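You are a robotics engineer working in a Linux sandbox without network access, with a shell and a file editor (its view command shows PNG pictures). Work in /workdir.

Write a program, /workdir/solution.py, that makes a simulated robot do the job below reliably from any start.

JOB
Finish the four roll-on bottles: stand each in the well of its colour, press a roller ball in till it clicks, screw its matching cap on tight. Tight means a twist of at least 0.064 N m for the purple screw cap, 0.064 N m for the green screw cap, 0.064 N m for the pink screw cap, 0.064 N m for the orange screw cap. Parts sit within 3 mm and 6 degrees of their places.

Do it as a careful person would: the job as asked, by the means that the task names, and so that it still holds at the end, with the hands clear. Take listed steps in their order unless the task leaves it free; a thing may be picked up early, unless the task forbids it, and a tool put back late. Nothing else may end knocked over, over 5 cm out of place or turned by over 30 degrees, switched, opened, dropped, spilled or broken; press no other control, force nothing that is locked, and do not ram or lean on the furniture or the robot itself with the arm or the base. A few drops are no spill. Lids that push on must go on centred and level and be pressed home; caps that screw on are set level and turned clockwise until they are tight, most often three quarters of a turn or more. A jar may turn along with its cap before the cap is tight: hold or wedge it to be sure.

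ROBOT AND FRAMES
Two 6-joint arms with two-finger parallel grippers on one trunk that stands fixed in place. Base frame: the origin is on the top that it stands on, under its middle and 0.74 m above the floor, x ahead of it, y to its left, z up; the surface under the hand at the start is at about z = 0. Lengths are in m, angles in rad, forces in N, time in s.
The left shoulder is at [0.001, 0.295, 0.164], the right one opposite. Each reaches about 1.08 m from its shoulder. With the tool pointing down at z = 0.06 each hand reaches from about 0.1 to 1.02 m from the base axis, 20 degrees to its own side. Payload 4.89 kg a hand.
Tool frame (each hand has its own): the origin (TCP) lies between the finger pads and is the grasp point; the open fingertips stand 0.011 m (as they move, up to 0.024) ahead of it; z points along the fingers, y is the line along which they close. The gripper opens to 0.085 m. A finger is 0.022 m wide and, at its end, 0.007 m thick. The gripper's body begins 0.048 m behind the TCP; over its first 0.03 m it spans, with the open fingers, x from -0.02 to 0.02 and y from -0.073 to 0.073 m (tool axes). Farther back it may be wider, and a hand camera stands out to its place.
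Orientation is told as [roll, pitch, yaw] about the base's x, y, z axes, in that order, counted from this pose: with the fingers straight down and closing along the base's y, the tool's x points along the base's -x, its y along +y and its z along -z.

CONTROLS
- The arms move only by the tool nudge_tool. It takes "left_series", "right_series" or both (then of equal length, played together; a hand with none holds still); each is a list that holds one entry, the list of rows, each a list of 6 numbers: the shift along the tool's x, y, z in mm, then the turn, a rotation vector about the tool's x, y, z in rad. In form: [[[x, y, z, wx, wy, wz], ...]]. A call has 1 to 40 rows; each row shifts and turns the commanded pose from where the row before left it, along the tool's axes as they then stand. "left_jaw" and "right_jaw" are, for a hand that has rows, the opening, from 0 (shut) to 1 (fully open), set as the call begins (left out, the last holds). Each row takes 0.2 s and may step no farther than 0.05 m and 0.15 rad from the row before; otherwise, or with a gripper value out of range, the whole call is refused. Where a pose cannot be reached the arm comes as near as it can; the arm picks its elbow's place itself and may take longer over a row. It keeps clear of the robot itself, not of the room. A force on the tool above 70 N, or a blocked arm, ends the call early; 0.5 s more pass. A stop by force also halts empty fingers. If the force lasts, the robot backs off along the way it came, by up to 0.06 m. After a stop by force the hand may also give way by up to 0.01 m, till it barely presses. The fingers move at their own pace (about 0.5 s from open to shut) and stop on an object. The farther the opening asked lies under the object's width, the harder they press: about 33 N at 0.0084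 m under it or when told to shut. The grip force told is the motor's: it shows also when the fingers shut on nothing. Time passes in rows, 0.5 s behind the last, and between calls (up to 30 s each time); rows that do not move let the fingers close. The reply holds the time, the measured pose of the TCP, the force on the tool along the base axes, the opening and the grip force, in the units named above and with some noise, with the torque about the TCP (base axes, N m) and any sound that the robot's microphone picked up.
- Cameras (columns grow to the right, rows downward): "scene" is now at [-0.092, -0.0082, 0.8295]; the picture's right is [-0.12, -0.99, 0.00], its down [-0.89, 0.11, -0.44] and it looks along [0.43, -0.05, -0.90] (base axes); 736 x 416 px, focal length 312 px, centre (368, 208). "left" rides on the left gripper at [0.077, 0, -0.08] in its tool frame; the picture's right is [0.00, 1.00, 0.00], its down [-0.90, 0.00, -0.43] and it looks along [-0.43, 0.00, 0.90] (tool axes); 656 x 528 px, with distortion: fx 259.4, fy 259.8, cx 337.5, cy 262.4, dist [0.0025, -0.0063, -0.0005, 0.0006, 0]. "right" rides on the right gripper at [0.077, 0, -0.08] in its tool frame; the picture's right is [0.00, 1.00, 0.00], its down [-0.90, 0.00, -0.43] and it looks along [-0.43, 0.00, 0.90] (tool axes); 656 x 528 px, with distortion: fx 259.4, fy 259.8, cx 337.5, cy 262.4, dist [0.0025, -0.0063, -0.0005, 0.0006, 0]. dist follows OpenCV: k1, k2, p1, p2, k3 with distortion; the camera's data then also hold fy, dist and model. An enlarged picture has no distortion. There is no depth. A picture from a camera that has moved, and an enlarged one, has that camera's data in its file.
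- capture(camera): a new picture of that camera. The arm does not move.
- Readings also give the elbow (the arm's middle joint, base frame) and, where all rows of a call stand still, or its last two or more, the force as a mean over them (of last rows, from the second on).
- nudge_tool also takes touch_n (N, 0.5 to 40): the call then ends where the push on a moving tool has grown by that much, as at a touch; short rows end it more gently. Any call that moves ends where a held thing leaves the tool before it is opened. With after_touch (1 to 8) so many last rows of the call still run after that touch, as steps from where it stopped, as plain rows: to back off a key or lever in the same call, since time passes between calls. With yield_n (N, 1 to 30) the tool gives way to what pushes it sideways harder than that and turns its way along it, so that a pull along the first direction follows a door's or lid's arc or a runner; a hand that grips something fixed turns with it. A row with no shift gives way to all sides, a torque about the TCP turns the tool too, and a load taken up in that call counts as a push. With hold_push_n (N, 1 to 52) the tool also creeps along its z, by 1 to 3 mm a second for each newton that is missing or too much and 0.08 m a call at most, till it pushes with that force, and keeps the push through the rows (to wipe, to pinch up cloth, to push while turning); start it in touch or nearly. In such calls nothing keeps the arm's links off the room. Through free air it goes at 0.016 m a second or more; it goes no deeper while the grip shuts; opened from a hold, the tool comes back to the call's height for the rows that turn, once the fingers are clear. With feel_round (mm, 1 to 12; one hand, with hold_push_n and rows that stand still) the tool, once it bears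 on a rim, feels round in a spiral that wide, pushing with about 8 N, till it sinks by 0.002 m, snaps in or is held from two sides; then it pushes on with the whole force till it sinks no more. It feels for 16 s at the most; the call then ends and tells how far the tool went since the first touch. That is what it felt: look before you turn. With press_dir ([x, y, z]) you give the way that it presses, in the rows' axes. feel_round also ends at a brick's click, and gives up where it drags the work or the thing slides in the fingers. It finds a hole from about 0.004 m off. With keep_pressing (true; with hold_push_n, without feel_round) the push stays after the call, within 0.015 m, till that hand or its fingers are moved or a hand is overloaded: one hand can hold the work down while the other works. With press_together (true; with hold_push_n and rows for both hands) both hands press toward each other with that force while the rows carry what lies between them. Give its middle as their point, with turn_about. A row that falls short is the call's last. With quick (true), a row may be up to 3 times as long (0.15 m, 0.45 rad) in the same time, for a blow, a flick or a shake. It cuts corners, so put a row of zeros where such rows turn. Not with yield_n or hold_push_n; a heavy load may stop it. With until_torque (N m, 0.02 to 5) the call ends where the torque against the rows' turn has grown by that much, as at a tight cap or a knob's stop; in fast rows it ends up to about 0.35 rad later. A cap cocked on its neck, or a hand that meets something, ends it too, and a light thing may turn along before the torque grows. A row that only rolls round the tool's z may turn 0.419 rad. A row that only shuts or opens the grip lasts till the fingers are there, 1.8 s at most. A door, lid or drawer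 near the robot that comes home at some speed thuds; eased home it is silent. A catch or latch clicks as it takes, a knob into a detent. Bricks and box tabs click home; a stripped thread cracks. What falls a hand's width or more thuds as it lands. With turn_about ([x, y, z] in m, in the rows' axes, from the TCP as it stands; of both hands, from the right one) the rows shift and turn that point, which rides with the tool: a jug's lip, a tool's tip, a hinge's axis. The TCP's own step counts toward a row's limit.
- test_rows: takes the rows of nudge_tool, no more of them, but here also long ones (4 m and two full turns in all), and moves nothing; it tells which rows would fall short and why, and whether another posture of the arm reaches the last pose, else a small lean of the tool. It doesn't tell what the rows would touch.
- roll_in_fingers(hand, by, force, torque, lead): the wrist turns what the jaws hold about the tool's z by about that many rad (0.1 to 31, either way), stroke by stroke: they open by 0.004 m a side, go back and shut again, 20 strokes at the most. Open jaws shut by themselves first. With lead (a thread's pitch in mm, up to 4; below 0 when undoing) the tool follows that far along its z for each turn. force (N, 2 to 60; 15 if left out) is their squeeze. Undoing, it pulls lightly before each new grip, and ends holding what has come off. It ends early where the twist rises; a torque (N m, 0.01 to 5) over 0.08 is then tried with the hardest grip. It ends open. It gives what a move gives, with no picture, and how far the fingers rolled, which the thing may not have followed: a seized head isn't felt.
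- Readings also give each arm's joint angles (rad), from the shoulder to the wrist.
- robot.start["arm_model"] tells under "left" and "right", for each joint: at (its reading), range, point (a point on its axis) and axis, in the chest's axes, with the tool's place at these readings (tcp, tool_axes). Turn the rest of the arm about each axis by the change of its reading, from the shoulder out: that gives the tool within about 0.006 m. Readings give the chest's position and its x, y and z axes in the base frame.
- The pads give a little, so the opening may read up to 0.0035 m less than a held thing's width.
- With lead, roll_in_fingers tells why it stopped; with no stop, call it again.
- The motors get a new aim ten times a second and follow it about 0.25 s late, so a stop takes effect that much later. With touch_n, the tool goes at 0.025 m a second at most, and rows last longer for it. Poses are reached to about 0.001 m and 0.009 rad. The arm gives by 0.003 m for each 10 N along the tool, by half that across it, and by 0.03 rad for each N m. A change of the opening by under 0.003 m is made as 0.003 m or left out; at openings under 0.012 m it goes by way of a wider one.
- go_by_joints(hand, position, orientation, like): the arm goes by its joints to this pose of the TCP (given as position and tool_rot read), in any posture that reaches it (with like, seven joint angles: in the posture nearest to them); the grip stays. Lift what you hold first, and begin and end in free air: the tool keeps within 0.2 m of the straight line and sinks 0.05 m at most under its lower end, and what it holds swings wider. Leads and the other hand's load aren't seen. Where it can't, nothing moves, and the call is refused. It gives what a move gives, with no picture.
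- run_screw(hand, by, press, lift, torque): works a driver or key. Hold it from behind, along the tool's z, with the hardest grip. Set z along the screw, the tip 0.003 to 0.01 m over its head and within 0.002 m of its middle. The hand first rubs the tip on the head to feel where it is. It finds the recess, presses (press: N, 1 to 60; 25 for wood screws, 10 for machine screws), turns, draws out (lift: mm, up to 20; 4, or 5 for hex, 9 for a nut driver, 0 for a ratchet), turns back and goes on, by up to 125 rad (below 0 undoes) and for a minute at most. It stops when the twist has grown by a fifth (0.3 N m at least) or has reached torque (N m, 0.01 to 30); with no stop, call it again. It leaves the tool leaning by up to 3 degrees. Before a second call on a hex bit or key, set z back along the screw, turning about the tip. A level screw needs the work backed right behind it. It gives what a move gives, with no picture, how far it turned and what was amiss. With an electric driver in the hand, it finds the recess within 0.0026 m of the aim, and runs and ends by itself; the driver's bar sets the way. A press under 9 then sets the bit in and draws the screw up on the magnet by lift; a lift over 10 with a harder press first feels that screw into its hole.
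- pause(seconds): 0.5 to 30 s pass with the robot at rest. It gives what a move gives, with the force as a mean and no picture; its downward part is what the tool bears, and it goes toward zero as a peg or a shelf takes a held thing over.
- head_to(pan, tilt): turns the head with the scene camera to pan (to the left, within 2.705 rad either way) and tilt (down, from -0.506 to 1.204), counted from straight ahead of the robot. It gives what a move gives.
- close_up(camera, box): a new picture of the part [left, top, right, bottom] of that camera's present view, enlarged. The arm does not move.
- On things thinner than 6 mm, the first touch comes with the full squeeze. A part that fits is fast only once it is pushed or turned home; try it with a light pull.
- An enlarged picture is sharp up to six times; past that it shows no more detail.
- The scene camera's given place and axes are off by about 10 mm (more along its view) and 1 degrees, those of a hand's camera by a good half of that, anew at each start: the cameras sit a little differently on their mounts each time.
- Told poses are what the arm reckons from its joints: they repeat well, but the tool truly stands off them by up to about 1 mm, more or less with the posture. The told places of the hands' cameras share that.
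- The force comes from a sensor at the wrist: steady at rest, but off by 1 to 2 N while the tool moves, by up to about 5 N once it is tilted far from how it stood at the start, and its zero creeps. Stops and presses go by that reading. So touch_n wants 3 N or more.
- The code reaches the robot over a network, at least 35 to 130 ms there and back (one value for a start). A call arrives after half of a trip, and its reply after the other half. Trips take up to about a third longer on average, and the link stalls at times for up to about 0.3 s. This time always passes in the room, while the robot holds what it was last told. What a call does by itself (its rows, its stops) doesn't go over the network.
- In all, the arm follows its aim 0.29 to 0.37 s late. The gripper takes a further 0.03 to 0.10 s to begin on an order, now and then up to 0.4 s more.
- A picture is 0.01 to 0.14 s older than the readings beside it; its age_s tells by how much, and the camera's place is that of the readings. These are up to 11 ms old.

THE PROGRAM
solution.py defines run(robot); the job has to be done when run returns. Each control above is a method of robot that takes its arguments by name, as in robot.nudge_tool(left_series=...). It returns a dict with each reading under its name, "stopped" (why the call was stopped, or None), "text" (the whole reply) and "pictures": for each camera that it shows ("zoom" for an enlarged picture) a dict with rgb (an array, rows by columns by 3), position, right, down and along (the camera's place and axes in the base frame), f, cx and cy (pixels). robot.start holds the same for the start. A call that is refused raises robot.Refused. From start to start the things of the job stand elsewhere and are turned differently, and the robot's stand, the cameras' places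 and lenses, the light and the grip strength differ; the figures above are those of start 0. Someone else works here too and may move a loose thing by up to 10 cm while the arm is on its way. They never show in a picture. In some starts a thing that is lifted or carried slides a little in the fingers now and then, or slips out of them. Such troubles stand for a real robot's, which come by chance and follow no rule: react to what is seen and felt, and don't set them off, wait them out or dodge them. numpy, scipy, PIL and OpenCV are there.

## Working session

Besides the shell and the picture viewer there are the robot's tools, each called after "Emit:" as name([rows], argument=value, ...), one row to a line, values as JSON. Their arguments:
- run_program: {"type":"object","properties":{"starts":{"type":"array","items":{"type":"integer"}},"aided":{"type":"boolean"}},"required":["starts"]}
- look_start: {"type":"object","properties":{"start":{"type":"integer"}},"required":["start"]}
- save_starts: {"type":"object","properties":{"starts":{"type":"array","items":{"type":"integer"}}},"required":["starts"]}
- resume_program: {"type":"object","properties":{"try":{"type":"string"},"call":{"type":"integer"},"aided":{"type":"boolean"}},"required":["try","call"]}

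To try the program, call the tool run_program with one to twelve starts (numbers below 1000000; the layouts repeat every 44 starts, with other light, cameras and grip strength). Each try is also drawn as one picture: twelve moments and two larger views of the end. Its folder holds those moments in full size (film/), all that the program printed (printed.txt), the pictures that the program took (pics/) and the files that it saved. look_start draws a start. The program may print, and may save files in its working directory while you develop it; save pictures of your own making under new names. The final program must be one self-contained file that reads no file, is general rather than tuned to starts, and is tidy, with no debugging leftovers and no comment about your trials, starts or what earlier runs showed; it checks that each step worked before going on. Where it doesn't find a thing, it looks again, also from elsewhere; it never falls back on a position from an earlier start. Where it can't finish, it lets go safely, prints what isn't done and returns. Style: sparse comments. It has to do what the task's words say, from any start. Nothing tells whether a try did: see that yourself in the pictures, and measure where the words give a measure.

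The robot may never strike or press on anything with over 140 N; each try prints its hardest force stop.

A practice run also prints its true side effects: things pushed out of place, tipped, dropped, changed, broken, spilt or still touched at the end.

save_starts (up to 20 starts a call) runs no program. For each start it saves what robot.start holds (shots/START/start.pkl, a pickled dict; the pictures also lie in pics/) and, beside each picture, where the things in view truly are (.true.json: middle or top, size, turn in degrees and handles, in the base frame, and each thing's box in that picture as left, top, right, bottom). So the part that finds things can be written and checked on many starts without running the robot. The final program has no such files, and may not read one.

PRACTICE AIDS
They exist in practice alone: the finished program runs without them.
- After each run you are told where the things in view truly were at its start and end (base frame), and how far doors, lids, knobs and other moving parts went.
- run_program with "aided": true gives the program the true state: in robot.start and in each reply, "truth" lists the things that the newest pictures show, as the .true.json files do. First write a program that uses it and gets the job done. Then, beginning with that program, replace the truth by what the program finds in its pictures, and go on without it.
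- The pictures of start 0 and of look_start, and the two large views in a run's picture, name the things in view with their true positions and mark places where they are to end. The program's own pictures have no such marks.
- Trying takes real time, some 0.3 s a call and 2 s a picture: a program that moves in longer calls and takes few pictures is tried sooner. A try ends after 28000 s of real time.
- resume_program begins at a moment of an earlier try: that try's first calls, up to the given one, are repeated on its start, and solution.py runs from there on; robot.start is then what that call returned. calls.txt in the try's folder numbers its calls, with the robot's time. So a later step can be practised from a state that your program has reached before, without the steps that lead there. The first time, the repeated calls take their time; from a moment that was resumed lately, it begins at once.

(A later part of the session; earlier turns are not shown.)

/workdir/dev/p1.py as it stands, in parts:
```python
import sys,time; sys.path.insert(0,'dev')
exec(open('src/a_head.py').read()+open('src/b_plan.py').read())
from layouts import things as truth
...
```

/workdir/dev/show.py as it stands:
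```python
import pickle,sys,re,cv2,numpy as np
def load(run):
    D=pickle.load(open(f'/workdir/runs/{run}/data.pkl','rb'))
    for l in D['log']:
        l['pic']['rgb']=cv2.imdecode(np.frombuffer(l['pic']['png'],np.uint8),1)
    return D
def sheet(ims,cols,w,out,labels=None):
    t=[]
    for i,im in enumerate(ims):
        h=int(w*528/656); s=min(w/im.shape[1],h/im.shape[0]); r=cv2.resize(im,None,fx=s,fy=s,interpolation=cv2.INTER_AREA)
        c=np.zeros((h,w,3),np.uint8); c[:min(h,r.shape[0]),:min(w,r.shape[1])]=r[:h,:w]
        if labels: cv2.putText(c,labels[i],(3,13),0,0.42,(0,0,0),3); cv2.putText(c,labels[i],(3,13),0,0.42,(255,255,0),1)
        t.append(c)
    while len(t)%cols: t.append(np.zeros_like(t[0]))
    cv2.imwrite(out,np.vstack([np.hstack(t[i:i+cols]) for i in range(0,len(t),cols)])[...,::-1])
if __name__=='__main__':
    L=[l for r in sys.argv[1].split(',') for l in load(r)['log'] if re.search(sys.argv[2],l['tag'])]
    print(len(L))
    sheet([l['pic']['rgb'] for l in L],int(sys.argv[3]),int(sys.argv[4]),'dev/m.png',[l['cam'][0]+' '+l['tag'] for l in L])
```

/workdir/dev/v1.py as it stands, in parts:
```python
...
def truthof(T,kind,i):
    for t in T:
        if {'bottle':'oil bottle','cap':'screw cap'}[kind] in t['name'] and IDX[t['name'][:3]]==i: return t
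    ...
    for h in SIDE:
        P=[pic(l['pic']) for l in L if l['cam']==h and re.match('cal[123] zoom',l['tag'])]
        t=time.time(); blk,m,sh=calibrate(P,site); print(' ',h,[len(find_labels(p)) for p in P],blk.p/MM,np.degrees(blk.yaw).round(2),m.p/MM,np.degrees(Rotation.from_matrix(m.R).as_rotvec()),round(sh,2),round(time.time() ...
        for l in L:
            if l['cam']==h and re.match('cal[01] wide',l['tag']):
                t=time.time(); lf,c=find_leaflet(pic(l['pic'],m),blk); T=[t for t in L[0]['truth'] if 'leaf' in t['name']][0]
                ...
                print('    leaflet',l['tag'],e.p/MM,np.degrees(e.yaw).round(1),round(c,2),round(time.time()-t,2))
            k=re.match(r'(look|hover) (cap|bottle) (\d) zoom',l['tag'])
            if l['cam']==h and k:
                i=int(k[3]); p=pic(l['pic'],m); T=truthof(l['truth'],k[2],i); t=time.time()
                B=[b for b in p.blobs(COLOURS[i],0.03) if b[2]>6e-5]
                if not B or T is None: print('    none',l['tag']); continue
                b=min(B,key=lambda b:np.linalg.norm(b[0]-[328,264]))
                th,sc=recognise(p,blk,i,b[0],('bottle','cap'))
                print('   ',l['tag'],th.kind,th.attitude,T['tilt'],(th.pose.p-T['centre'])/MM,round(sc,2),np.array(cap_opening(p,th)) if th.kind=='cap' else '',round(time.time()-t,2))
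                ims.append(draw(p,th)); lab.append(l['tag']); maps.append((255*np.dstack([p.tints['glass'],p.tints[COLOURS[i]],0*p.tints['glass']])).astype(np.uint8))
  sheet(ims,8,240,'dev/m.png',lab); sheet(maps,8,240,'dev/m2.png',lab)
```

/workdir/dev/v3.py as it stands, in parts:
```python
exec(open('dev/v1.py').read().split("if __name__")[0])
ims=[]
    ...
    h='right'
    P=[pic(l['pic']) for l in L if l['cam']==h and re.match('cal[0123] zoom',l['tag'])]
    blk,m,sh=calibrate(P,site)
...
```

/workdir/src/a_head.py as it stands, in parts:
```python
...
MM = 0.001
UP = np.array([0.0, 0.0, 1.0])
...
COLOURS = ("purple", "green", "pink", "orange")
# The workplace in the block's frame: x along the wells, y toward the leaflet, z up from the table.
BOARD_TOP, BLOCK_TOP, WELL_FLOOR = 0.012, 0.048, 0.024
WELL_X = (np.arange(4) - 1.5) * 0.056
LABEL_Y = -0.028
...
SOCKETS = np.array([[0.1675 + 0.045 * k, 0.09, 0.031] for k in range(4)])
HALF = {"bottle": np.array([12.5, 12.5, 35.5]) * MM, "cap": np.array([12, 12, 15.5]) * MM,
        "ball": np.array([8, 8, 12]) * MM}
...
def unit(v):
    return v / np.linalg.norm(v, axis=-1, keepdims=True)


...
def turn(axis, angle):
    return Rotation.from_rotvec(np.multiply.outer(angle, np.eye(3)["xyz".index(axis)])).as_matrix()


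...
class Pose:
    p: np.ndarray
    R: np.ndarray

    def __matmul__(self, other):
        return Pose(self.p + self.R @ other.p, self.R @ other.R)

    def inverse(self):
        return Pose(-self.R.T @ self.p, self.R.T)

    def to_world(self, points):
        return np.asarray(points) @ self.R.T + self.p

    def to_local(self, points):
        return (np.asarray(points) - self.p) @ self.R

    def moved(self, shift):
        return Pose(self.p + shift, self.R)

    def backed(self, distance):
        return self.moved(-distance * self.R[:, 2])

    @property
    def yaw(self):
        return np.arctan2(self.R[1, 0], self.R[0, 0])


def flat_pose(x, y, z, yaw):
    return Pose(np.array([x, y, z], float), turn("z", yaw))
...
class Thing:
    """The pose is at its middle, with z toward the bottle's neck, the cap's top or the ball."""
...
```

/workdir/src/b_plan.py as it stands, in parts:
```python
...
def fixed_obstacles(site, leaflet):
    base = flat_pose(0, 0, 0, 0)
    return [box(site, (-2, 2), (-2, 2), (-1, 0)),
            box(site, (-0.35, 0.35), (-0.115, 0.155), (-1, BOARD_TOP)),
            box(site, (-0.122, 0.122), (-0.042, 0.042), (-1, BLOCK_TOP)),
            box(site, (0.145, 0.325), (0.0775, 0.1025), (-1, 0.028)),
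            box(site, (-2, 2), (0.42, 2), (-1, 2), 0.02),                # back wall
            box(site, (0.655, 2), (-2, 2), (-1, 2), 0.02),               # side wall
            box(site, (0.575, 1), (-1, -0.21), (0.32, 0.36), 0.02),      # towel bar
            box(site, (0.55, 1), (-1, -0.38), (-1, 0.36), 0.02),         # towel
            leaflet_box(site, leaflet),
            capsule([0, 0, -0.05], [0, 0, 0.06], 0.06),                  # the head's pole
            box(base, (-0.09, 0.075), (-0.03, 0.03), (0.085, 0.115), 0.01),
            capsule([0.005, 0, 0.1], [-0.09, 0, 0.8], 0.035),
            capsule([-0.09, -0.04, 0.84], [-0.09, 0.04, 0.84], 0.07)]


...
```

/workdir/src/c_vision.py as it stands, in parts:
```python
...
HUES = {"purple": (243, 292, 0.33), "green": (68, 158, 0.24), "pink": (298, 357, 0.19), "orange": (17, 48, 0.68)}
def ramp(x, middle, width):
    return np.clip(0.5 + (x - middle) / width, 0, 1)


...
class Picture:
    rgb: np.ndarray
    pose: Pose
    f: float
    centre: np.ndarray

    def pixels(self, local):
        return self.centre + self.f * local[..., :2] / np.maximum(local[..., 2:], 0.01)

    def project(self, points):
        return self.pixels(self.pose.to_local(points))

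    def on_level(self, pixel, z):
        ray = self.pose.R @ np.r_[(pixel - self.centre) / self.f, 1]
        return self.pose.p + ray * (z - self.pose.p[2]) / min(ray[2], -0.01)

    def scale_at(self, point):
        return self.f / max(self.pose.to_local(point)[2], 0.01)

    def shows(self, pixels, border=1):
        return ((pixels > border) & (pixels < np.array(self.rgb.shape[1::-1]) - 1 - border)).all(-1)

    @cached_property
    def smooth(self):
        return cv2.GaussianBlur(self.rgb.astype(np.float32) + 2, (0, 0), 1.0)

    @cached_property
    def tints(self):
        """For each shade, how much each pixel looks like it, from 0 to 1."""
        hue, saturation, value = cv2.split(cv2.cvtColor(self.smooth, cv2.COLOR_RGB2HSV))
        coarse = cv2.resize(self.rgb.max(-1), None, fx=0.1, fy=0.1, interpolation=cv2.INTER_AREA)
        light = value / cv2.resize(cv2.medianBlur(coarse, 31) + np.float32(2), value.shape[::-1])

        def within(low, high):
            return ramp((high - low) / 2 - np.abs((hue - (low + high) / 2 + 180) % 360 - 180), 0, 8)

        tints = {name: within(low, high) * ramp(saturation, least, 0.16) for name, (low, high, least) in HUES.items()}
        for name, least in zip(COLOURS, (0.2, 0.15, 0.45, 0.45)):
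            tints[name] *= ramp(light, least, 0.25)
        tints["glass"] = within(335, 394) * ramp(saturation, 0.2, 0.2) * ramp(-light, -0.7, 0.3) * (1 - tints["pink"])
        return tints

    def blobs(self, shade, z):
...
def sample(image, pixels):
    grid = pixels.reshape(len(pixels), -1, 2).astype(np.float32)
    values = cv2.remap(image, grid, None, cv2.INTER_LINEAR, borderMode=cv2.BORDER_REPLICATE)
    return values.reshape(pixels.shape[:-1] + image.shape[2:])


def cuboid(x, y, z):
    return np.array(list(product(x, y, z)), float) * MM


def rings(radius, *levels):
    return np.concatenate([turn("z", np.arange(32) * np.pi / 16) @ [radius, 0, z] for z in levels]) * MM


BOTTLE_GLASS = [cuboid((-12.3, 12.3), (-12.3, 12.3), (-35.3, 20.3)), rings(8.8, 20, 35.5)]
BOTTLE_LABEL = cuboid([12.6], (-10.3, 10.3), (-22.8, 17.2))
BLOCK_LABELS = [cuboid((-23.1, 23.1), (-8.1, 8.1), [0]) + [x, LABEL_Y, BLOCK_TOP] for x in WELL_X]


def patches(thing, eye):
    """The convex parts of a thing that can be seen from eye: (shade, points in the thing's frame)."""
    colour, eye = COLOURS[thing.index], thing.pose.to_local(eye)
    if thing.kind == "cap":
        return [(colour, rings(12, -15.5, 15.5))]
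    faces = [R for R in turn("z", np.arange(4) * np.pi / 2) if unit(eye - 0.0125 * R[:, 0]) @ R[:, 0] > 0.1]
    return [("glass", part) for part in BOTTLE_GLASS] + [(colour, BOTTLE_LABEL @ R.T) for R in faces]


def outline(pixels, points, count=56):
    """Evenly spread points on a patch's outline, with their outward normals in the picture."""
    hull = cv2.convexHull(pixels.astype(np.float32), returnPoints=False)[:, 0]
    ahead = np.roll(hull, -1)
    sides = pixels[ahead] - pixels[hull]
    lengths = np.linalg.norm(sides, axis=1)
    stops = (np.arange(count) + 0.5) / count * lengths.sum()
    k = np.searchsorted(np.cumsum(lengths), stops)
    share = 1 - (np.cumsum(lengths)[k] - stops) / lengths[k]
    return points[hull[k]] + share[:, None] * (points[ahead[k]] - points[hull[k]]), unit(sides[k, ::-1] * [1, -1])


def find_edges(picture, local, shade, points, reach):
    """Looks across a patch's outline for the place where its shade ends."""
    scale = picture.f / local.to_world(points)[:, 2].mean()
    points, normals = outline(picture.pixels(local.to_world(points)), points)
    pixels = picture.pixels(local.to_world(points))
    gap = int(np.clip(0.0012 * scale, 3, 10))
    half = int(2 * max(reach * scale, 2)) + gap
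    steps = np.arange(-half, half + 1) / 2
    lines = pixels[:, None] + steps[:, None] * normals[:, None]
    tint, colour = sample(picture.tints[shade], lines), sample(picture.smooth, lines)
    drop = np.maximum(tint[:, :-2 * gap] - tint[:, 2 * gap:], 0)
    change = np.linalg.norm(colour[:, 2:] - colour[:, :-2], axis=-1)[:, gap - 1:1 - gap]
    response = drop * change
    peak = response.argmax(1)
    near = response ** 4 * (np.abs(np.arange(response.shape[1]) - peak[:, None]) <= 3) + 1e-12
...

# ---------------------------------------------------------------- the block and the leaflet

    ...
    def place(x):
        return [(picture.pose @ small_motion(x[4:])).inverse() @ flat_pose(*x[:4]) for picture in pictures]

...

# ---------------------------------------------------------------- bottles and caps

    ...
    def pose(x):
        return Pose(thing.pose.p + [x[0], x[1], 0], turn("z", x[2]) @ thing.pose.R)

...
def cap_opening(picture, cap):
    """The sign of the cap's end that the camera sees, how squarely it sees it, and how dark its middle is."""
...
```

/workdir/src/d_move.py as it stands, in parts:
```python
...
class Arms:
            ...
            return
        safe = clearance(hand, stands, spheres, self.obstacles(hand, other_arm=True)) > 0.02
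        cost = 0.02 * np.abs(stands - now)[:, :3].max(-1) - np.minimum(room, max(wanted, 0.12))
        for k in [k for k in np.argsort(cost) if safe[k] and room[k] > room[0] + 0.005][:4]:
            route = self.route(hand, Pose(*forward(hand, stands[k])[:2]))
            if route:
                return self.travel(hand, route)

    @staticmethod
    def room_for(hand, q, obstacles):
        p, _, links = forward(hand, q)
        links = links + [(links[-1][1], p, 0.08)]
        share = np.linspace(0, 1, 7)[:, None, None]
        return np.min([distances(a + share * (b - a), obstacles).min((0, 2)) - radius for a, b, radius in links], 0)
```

```bash
cd /workdir; python3 - <<'EOF'
s=open('src/c_vision.py').read()
a=s.index('BOTTLE_GLASS =')
b=s.index('# ---------------------------------------------------------------- the block and the leaflet')
c=s.index('# ---------------------------------------------------------------- bottles and caps')
mid='''BOTTLE_GLASS = [cuboid((-12.3, 12.3), (-12.3, 12.3), (-35.3, 20.3)), rings(8.8, 20, 35.5)]
BOTTLE_LABEL = cuboid([12.6], (-10.3, 10.3), (-22.8, 17.2))
BLOCK_LABELS = [cuboid((-23.1, 23.1), (-8.1, 8.1), [0]) + [x, LABEL_Y, BLOCK_TOP] for x in WELL_X]


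def patches(thing, eye):
    """The convex parts of a thing that show from eye: (shade, points in the thing's frame)."""
    if thing.kind == "cap":
        return [(thing.shade, rings(12, -15.5, 15.5))]
    if thing.kind == "ball" and thing.attitude == "upright":
        return [("white", rings(7, 8))]
    if thing.kind == "ball":
        return [("white", part) for part in (rings(7, -1, 8), rings(8, -3, -1), rings(6, -11, -3))]
    eye = thing.pose.to_local(eye)
    faces = [R for R in turn("z", np.arange(4) * np.pi / 2) if unit(eye - 0.0125 * R[:, 0]) @ R[:, 0] > 0.1]
    return [("glass", part) for part in BOTTLE_GLASS] + [(thing.shade, BOTTLE_LABEL @ R.T) for R in faces]


def outline(picture, frame, parts, count=56):
    """Points spread along the joint outline of convex parts, with their outward normals in the picture."""
    corners = [picture.pixels(frame.to_world(part)).astype(np.float32) for part in parts]
    points, normals = [], []
    for part, pixels in zip(parts, corners):
        hull = cv2.convexHull(pixels, returnPoints=False)[:, 0]
        ahead = np.roll(hull, -1)
        sides = pixels[ahead] - pixels[hull]
        lengths = np.linalg.norm(sides, axis=1)
        stops = (np.arange(count) + 0.5) / count * lengths.sum()
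        k = np.searchsorted(np.cumsum(lengths), stops)
        share = (1 - (np.cumsum(lengths)[k] - stops) / lengths[k])[:, None]
        outward = unit(sides[k, ::-1] * [1, -1])
        others = [cv2.convexHull(other) for other in corners if other is not pixels]
        free = [all(cv2.pointPolygonTest(other, tuple(pixel), False) < 0 for other in others)
                for pixel in pixels[hull[k]] + share * sides[k] + outward]
        points.append((part[hull[k]] + share * (part[ahead[k]] - part[hull[k]]))[free])
        normals.append(outward[free])
    return np.concatenate(points), np.concatenate(normals)


def find_edges(picture, shade, local, normals, reach):
    """Looks along the normals for where a shade ends: the pixels, which of them are clear, and the scale."""
    pixels, scale = picture.pixels(local), picture.f / max(local[:, 2].mean(), 0.02)
    gap = int(np.clip(0.0012 * scale, 3, 10))
    half = int(2 * max(reach * scale, 2)) + gap
    steps = np.arange(-half, half + 1) / 2
    lines = pixels[:, None] + steps[:, None] * normals[:, None]
    tint, colour = sample(picture.tints[shade], lines), sample(picture.smooth, lines)
    drop = np.maximum(tint[:, :-2 * gap] - tint[:, 2 * gap:], 0)
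    response = drop * np.linalg.norm(colour[:, 2:] - colour[:, :-2], axis=-1)[:, gap - 1:1 - gap]
    peak = response.argmax(1)
    near = response ** 4 * (np.abs(np.arange(response.shape[1]) - peak[:, None]) <= 3) + 1e-12
    targets = pixels + (near @ steps[gap:-gap] / near.sum(1))[:, None] * normals
    return targets, (drop[np.arange(len(peak)), peak] > 0.2) & picture.shows(targets, gap), scale


def fit_edges(pictures, parts, place, start, reaches, stiffness, lowest=-1.0):
    """Adjusts the numbers x till the parts' outlines, from the height lowest up, meet the edges in the pictures.

    place(x) gives the parts' frame as each camera sees it. Also returns the share of the outlines that fit."""
    x = np.array(start, float)
    for reach in reaches:
        found, total = [], 0
        for (k, frame), shade in product(enumerate(place(x)), {shade for shade, _ in parts}):
            points, normals = outline(pictures[k], frame, [part for name, part in parts if name == shade])
            targets, good, scale = find_edges(pictures[k], shade, frame.to_world(points), normals, reach)
            good &= points[:, 2] > lowest
            total += (points[:, 2] > lowest).sum()
            found.append((k, points[good], targets[good], normals[good] / scale / MM))

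        def misses(y):
            frames = place(y)
            return np.concatenate([((pictures[k].pixels(frames[k].to_world(points)) - targets) * normals).sum(1)
                                   for k, points, targets, normals in found])

        x = least_squares(lambda y: np.r_[misses(y), (y - start) * stiffness], x, loss="cauchy",
                          f_scale=0.15 * reach / MM, x_scale=1 / np.array(stiffness), max_nfev=15).x
    return x, (np.abs(misses(x)) < 0.6).sum() / total


'''
tail='''# ---------------------------------------------------------------- bottles, balls and caps

SURFACES = {BLOCK_TOP: (0, 0, 0.12, 0.04), RACK_TOP: (0.235, 0.09, 0.09, 0.0125),
            BOARD_TOP: (0, 0.02, 0.35, 0.135), 0.0: (0, 0, 9, 9)}


def may_rest_on(site, point, level):
    """Whether that level is the topmost surface under the point, give or take a few millimetres."""
    x, y, _ = site.to_local(point)
    inside = {top: min(dx - abs(x - mx), dy - abs(y - my)) for top, (mx, my, dx, dy) in SURFACES.items()}
    return inside[level] > -0.006 and all(depth < 0.006 for top, depth in inside.items() if top > level)


def stencil(picture, thing, shrink, origin):
    """Weights that reward a thing's shades inside its outline and count them against it just outside."""
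    canvas = np.zeros((141, 141), np.uint8)
    for shade, points in patches(thing, picture.pose.p):
        pixels = (picture.project(thing.pose.to_world(points)) + 0.5) * shrink - 0.5 - origin
        corners = cv2.convexHull((8 * pixels).round().astype(np.int32))
        cv2.fillConvexPoly(canvas, corners, 1 if shade == "glass" else 2, shift=3)
    rim = (cv2.dilate(canvas, np.ones((7, 7))) > 0) & (canvas == 0)
    weights = {thing.shade: (canvas == 2) - 0.5 * (canvas == 1) - 0.5 * rim, "glass": 0.5 * (canvas == 1)}
    return weights, (canvas == 2).sum() + 0.5 * (canvas == 1).sum()


def sharpness(picture, thing):
    """How much of a thing's silhouette runs along sharp changes in the picture, from 0 to 1."""
    parts = patches(thing, picture.pose.p)
    points, normals = outline(picture, picture.pose.inverse() @ thing.pose,
                              [part for shade, part in parts if shade == parts[0][0]])
    steps = np.linspace(-1, 1, 7) * max(0.0012 * picture.scale_at(thing.pose.p), 3)
    pixels = picture.project(thing.pose.to_world(points))
    colour = np.log(sample(picture.smooth, pixels[:, None] + steps[:, None] * normals[:, None]) + 12)
    change = np.linalg.norm(colour[:, 2:] - colour[:, :-2], axis=-1)
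    return ramp(change.max(1) - change.min(1), 0.15, 0.2).mean()


def recognise(picture, site, index, pixel, kinds):
    """The thing of one of these kinds that best explains what is near a pixel, and its score up to 1."""
    shrink = min(1.0, 1000 / picture.scale_at(picture.on_level(pixel, 0.03)))
    maps = {shade: np.pad(cv2.resize(tint, None, fx=shrink, fy=shrink, interpolation=cv2.INTER_AREA), 120)
            for shade, tint in picture.tints.items()}
    origin = (np.clip(pixel, 0, picture.rgb.shape[1::-1]) * shrink).astype(int) - 70

    def match(thing, slack):
        weights, total = stencil(picture, thing, shrink, origin)
        (x, y), size = origin + 120 - slack, 141 + 2 * slack
        response = sum(cv2.matchTemplate(maps[shade][y:y + size, x:x + size], np.float32(weight), cv2.TM_CCORR)
                       for shade, weight in weights.items())
        _, gain, _, spot = cv2.minMaxLoc(response)
        return gain / max(total, 1), (np.array(spot) - slack) / shrink

    results = [(0.0, None)]
    for kind, lying, level in product(kinds, (False, True), SURFACES):
        socket = kind == "ball" and not lying and level == RACK_TOP
        height = site.p[2] + (SOCKETS[0, 2] if socket else level + HALF[kind][0 if lying else 2])
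        if not may_rest_on(site, picture.on_level(pixel, height), level):
            continue

        def resting(yaw, shift=0):
            return Thing(kind, index, (lying_pose if lying else flat_pose)(*picture.on_level(pixel + shift, height), yaw))

        span = (180 if kind == "cap" else 360) if lying else 90 if kind == "bottle" else 1
        trials = [(*match(resting(yaw), 18), yaw) for yaw in np.radians(np.arange(0, span, 10))]
        _, shift, yaw = max(trials, key=lambda trial: trial[0])
        first = resting(yaw, shift)
        for guess in [first, reversed_thing(first)] if lying and kind != "cap" else [first]:
            thing, share = refine(picture, guess)
            results.append(((match(thing, 0)[0] + 2 * share + 2 * sharpness(picture, thing)) / 5, thing))
    return max(results, key=lambda result: result[0])[::-1]


def reversed_thing(thing):
    """The same thing end for end, with its coloured part staying in place."""
    shift = {"bottle": 2 * BOTTLE_LABEL[:, 2].mean(), "ball": -0.003, "cap": 0.0}[thing.kind]
    return replace(thing, pose=thing.pose @ Pose(shift * UP, turn("x", np.pi)))


def adjust(picture, thing, pose, stiffness, lowest=-1.0):
    """Fits pose(x), starting at the thing's own, to its edges."""
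    parts = [part for part in patches(thing, picture.pose.p) if part[0] != "glass"]
    if not parts:
        return thing, 0.0
    x, share = fit_edges([picture], parts, lambda x: [picture.pose.inverse() @ pose(x)], np.zeros(len(stiffness)),
                         (0.004, 0.002, 0.001), stiffness, lowest)
    return replace(thing, pose=pose(x)), share


def refine(picture, thing, lowest=-1.0):
    """A resting thing can shift and turn on its surface."""
    return adjust(picture, thing, lambda x: Pose(thing.pose.p + [x[0], x[1], 0], turn("z", x[2]) @ thing.pose.R),
                  [50, 50, 1], lowest)


def refine_held(picture, tool, load):
    """A held thing can slide over the pads and swivel between them."""
    thing, share = adjust(picture, replace(load, pose=tool @ load.pose),
                          lambda x: tool @ Pose(load.pose.p + [x[0], 0, x[1]], turn("y", x[2]) @ load.pose.R), [80, 80, 3])
    return replace(load, pose=tool.inverse() @ thing.pose), share


def orient_cap(picture, cap):
    """The cap with z toward its closed end, going by the end in view; None if that end shows too little."""
    eye = cap.pose.to_local(picture.pose.p)
    end = np.sign(eye[2])
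    value = picture.smooth.max(-1)
    middle, rim = (np.median(sample(value, picture.project(cap.pose.to_world(points))))
                   for points in (np.r_[rings(3, 15.5 * end), rings(6, 15.5 * end)], rings(10.3, 15.5 * end)))
    if unit(eye - end * HALF["cap"][2] * UP)[2] * end < 0.3 or 0.75 < middle / rim < 0.87:
        return None
    return cap if (middle / rim > 0.8) == (end > 0) else reversed_thing(cap)
'''
s=s[:a]+mid+s[b:c]+tail
s=s.replace('''        for name, least in zip(COLOURS, (0.2, 0.15, 0.45, 0.45)):
''','''        tints["orange"] = within(*HUES["orange"][:2]) * ramp(saturation + 0.12 * np.log2(light), 0.7, 0.2)
        for name, least in zip(COLOURS, (0.2, 0.15, 0.45, 0.35)):
''')
s=s.replace('''        return tints
''','''        pale = self.smooth.min(-1)
        tints["white"] = ramp(np.log(pale / self.surroundings(pale)), 0.45, 1.0)
        return tints
''')
s=s.replace('''        coarse = cv2.resize(self.rgb.max(-1), None, fx=0.1, fy=0.1, interpolation=cv2.INTER_AREA)
        light = value / cv2.resize(cv2.medianBlur(coarse, 31) + np.float32(2), value.shape[::-1])
''','''        light = value / self.surroundings(value)
''')
s=s.replace('''    @cached_property
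    def tints(self):''','''    @staticmethod
    def surroundings(channel):
        coarse = cv2.resize(np.minimum(channel, 255).astype(np.uint8), None, fx=0.1, fy=0.1, interpolation=cv2.INTER_AREA)
        return cv2.resize(np.float32(cv2.medianBlur(coarse, 31)), channel.shape[::-1])

    @cached_property
    def tints(self):''')
open('src/c_vision.py','w').write(s)
h=open('src/a_head.py').read()
h=h.replace('BOARD_TOP, BLOCK_TOP, WELL_FLOOR = 0.012, 0.048, 0.024','BOARD_TOP, RACK_TOP, BLOCK_TOP, WELL_FLOOR = 0.012, 0.028, 0.048, 0.024')
h=h.replace('''    pose: Pose

    @property
    def key''','''    pose: Pose
    ends_known: bool = True

    @property
    def key''')
h=h.replace('''    @property
    def attitude''','''    @property
    def shade(self):
        return "white" if self.kind == "ball" else COLOURS[self.index]

    @property
    def attitude''')
open('src/a_head.py','w').write(h)
p=open('src/b_plan.py').read().replace('(-1, 0.028))','(-1, RACK_TOP))'); open('src/b_plan.py','w').write(p)
v=open('dev/v1.py').read()
v=v.replace("re.match('cal[123] zoom'","re.match('cal[0123] zoom'").replace("np.array(cap_opening(p,th)) if th.kind=='cap' else ''","(lambda c:None if c is None else round(c.pose.R[:,2]@th.pose.R[:,2]))(orient_cap(p,th)) if th.kind=='cap' else ''")
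v=v.replace("(cap|bottle)","(cap|bottle|ball)").replace("T=truthof(l['truth'],k[2],i); t=time.time()","T=truthof(l['truth'],k[2],i) if k[2]!='ball' else min([t for t in l['truth'] if 'ball' in t['name']],key=lambda t:np.linalg.norm(p.project(np.array(t['centre']))-[328,264])); t=time.time()")
v=v.replace("if not B or T is None:","if k[2]=='ball': B=[(np.array([340.,250]),0,0)]\n                if not B or T is None:").replace("('bottle','cap'))","('bottle','cap') if k[2]!='ball' else ('ball',))").replace("p.tints[COLOURS[i]]","p.tints[th.shade]").replace("re.match('cal[01] wide'","re.match('cal9 wide'")
open('dev/v1.py','w').write(v)
EOF
python3 dev/v1.py
```

```text
45 scene 4 [318.93  -9.49   0.  ] -93.43266441226938 [0.576, -0.065, 0.133]
  left [3, 4, 4, 4] [290.74 -14.21   0.58] -93.92 [-0.97 -2.31 -4.61] [ 0.37 -0.36 -0.28] 0.91 0.41
    look bottle 0 zoom bottle lying 90 [-0.3  -0.18  0.08] 0.93  0.32
    look bottle 1 zoom bottle upright 0 [-0.17 -0.56  0.08] 0.9  0.35
    hover bottle 1 zoom bottle upright 0 [-0.24  0.2   0.08] 0.88  0.3
    look bottle 2 zoom bottle lying 90 [0.89 0.51 0.08] 0.89  0.28
    hover bottle 2 zoom bottle lying 90 [ 1.01 -0.14  0.08] 0.95  0.28
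    look bottle 3 zoom bottle lying 90 [-0.94 -0.71  0.08] 0.96  0.29
    hover bottle 3 zoom bottle lying 90 [-0.06 -0.41  0.08] 0.91  0.3
  right [3, 4, 4, 4] [289.91 -14.09   0.77] -93.98 [-1.41 -3.87  1.52] [-0.38 -0.21  0.01] 0.87 0.34
    look cap 0 zoom cap lying 90 [-1.48  0.5   0.77] 0.98 -1 0.35
    hover cap 0 zoom cap lying 90 [-1.19  0.39  0.77] 0.98 None 0.29
    look cap 1 zoom cap lying 90 [0.28 0.83 0.77] 0.91 1 0.34
    hover cap 1 zoom cap lying 90 [0.15 1.09 0.77] 0.95 1 0.33
    look cap 2 zoom cap lying 90 [-1.07 -0.04  0.77] 0.95 1 0.35
    hover cap 2 zoom cap lying 90 [-8.1   5.29  0.77] 0.3 None 0.35
    look cap 3 zoom cap lying 90 [-0.88  0.24  0.77] 0.93 1 0.35
    hover cap 3 zoom cap lying 90 [-0.61  0.29  0.77] 0.96 None 0.31
    look ball 1 zoom ball upright 0 [-1.8   0.46  0.77] 0.86  0.21
    hover ball 1 zoom ball upright 0 [-1.17  0.31  0.77] 0.88  0.21
46 scene 4 [206.37  64.34   0.  ] -102.75026078196443 [0.463, -0.042, 0.133]
  left [3, 4, 4, 4] [197.26  69.57   0.26] -102.44 [ 0.31 -5.57 -4.04] [-1.1  -0.9   0.03] 0.89 0.36
    look bottle 0 zoom bottle upright 0 [-0.2   0.12 -0.24] 0.93  0.3
    hover bottle 0 zoom bottle upright 0 [ 0.08  0.07 -0.24] 0.91  0.29
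    look bottle 1 zoom bottle upright 0 [ 0.73  0.14 -0.24] 0.92  0.29
    hover bottle 1 zoom bottle upright 0 [ 0.15 -0.12 -0.24] 0.87  0.3
    look bottle 2 zoom bottle lying 90 [-0.2  -0.01 -0.24] 0.97  0.31
    hover bottle 2 zoom bottle lying 90 [ 0.02 -0.2  -0.24] 0.95  0.3
    look bottle 3 zoom bottle upright 0 [ 0.23 -0.13 -0.24] 0.91  0.3
    hover bottle 3 zoom bottle upright 0 [-0.17 -0.53 -0.24] 0.9  0.29
  right [4, 4, 4] [197.55  69.87  -0.07] -102.55 [ -1.71  -2.34 -12.26] [ 0.04 -0.36 -0.13] 0.97 0.23
    look cap 0 zoom cap lying 90 [-0.65  0.29 -0.07] 0.98 -1 0.31
    hover cap 0 zoom cap lying 90 [-0.27 -0.21 -0.07] 0.91 None 0.31
    look cap 2 zoom cap lying 90 [-0.21  0.31 -0.07] 0.97 -1 0.32
    hover cap 2 zoom cap lying 90 [ 0.14 -0.34 -0.07] 0.99 None 0.3
    look ball 1 zoom ball upright 0 [ 6.38  6.62 -0.07] 0.67  0.2
    hover ball 1 zoom ball upright 0 [ 0.72 -0.29 -0.07] 0.86  0.2
71 scene 4 [256.01  50.73   0.  ] -97.9504727607217 [0.538, -0.002, 0.133]
  left [3, 4, 4, 4] [248.56  41.74   0.11] -97.63 [ 0.94 -2.55  2.39] [0.02 0.72 0.05] 0.81 0.33
    look bottle 1 zoom bottle upright 0 [ 0.13  0.07 -0.39] 0.93  0.29
    hover bottle 1 zoom bottle upright 0 [-0.34 -0.63 -0.39] 0.93  0.29
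    look bottle 2 zoom bottle lying 90 [ 0.16 -0.16 -0.39] 0.88  0.29
    hover bottle 2 zoom bottle lying 90 [-0.18 -0.4  -0.39] 0.9  0.28
    look bottle 3 zoom bottle upright 0 [-0.32  0.12 -0.39] 0.92  0.28
    hover bottle 3 zoom bottle upright 0 [-0.63  0.07 -0.39] 0.87  0.28
  right [4, 3, 4] [248.13  42.04   1.12] -96.17 [ 4.08 -3.45  5.83] [ 0.13  1.5  -1.47] 0.93 0.28
    look bottle 0 zoom bottle upright 0 [0.15 0.26 0.62] 0.9  0.29
    hover bottle 0 zoom bottle upright 0 [-0.43 -0.27  0.62] 0.88  0.27
    look cap 0 zoom cap lying 90 [-0.65  1.39  1.12] 0.93 None 0.31
    hover cap 0 zoom cap lying 90 [-0.53  0.24  1.12] 0.96 None 0.31
    look cap 1 zoom cap lying 90 [ 0.25 -0.78  1.12] 0.9 None 0.31
    hover cap 1 zoom cap lying 90 [-0.11  0.08  1.12] 0.96 None 0.53
    look cap 2 zoom cap lying 90 [ 0.59 -0.41  1.12] 0.98 None 0.31
    hover cap 2 zoom cap lying 90 [0.07 0.08 1.12] 0.92 -1 0.35
    look cap 3 zoom cap lying 90 [-0.55 -0.22  1.12] 0.92 None 0.29
    hover cap 3 zoom cap lying 90 [-0.24  0.64  1.12] 0.98 None 0.3
    look ball 1 zoom ball upright 0 [ 3.1   4.3  -5.88] 0.76  0.19
    hover ball 1 zoom ball upright 0 [-0.05 -0.38  1.12] 0.88  0.35
```

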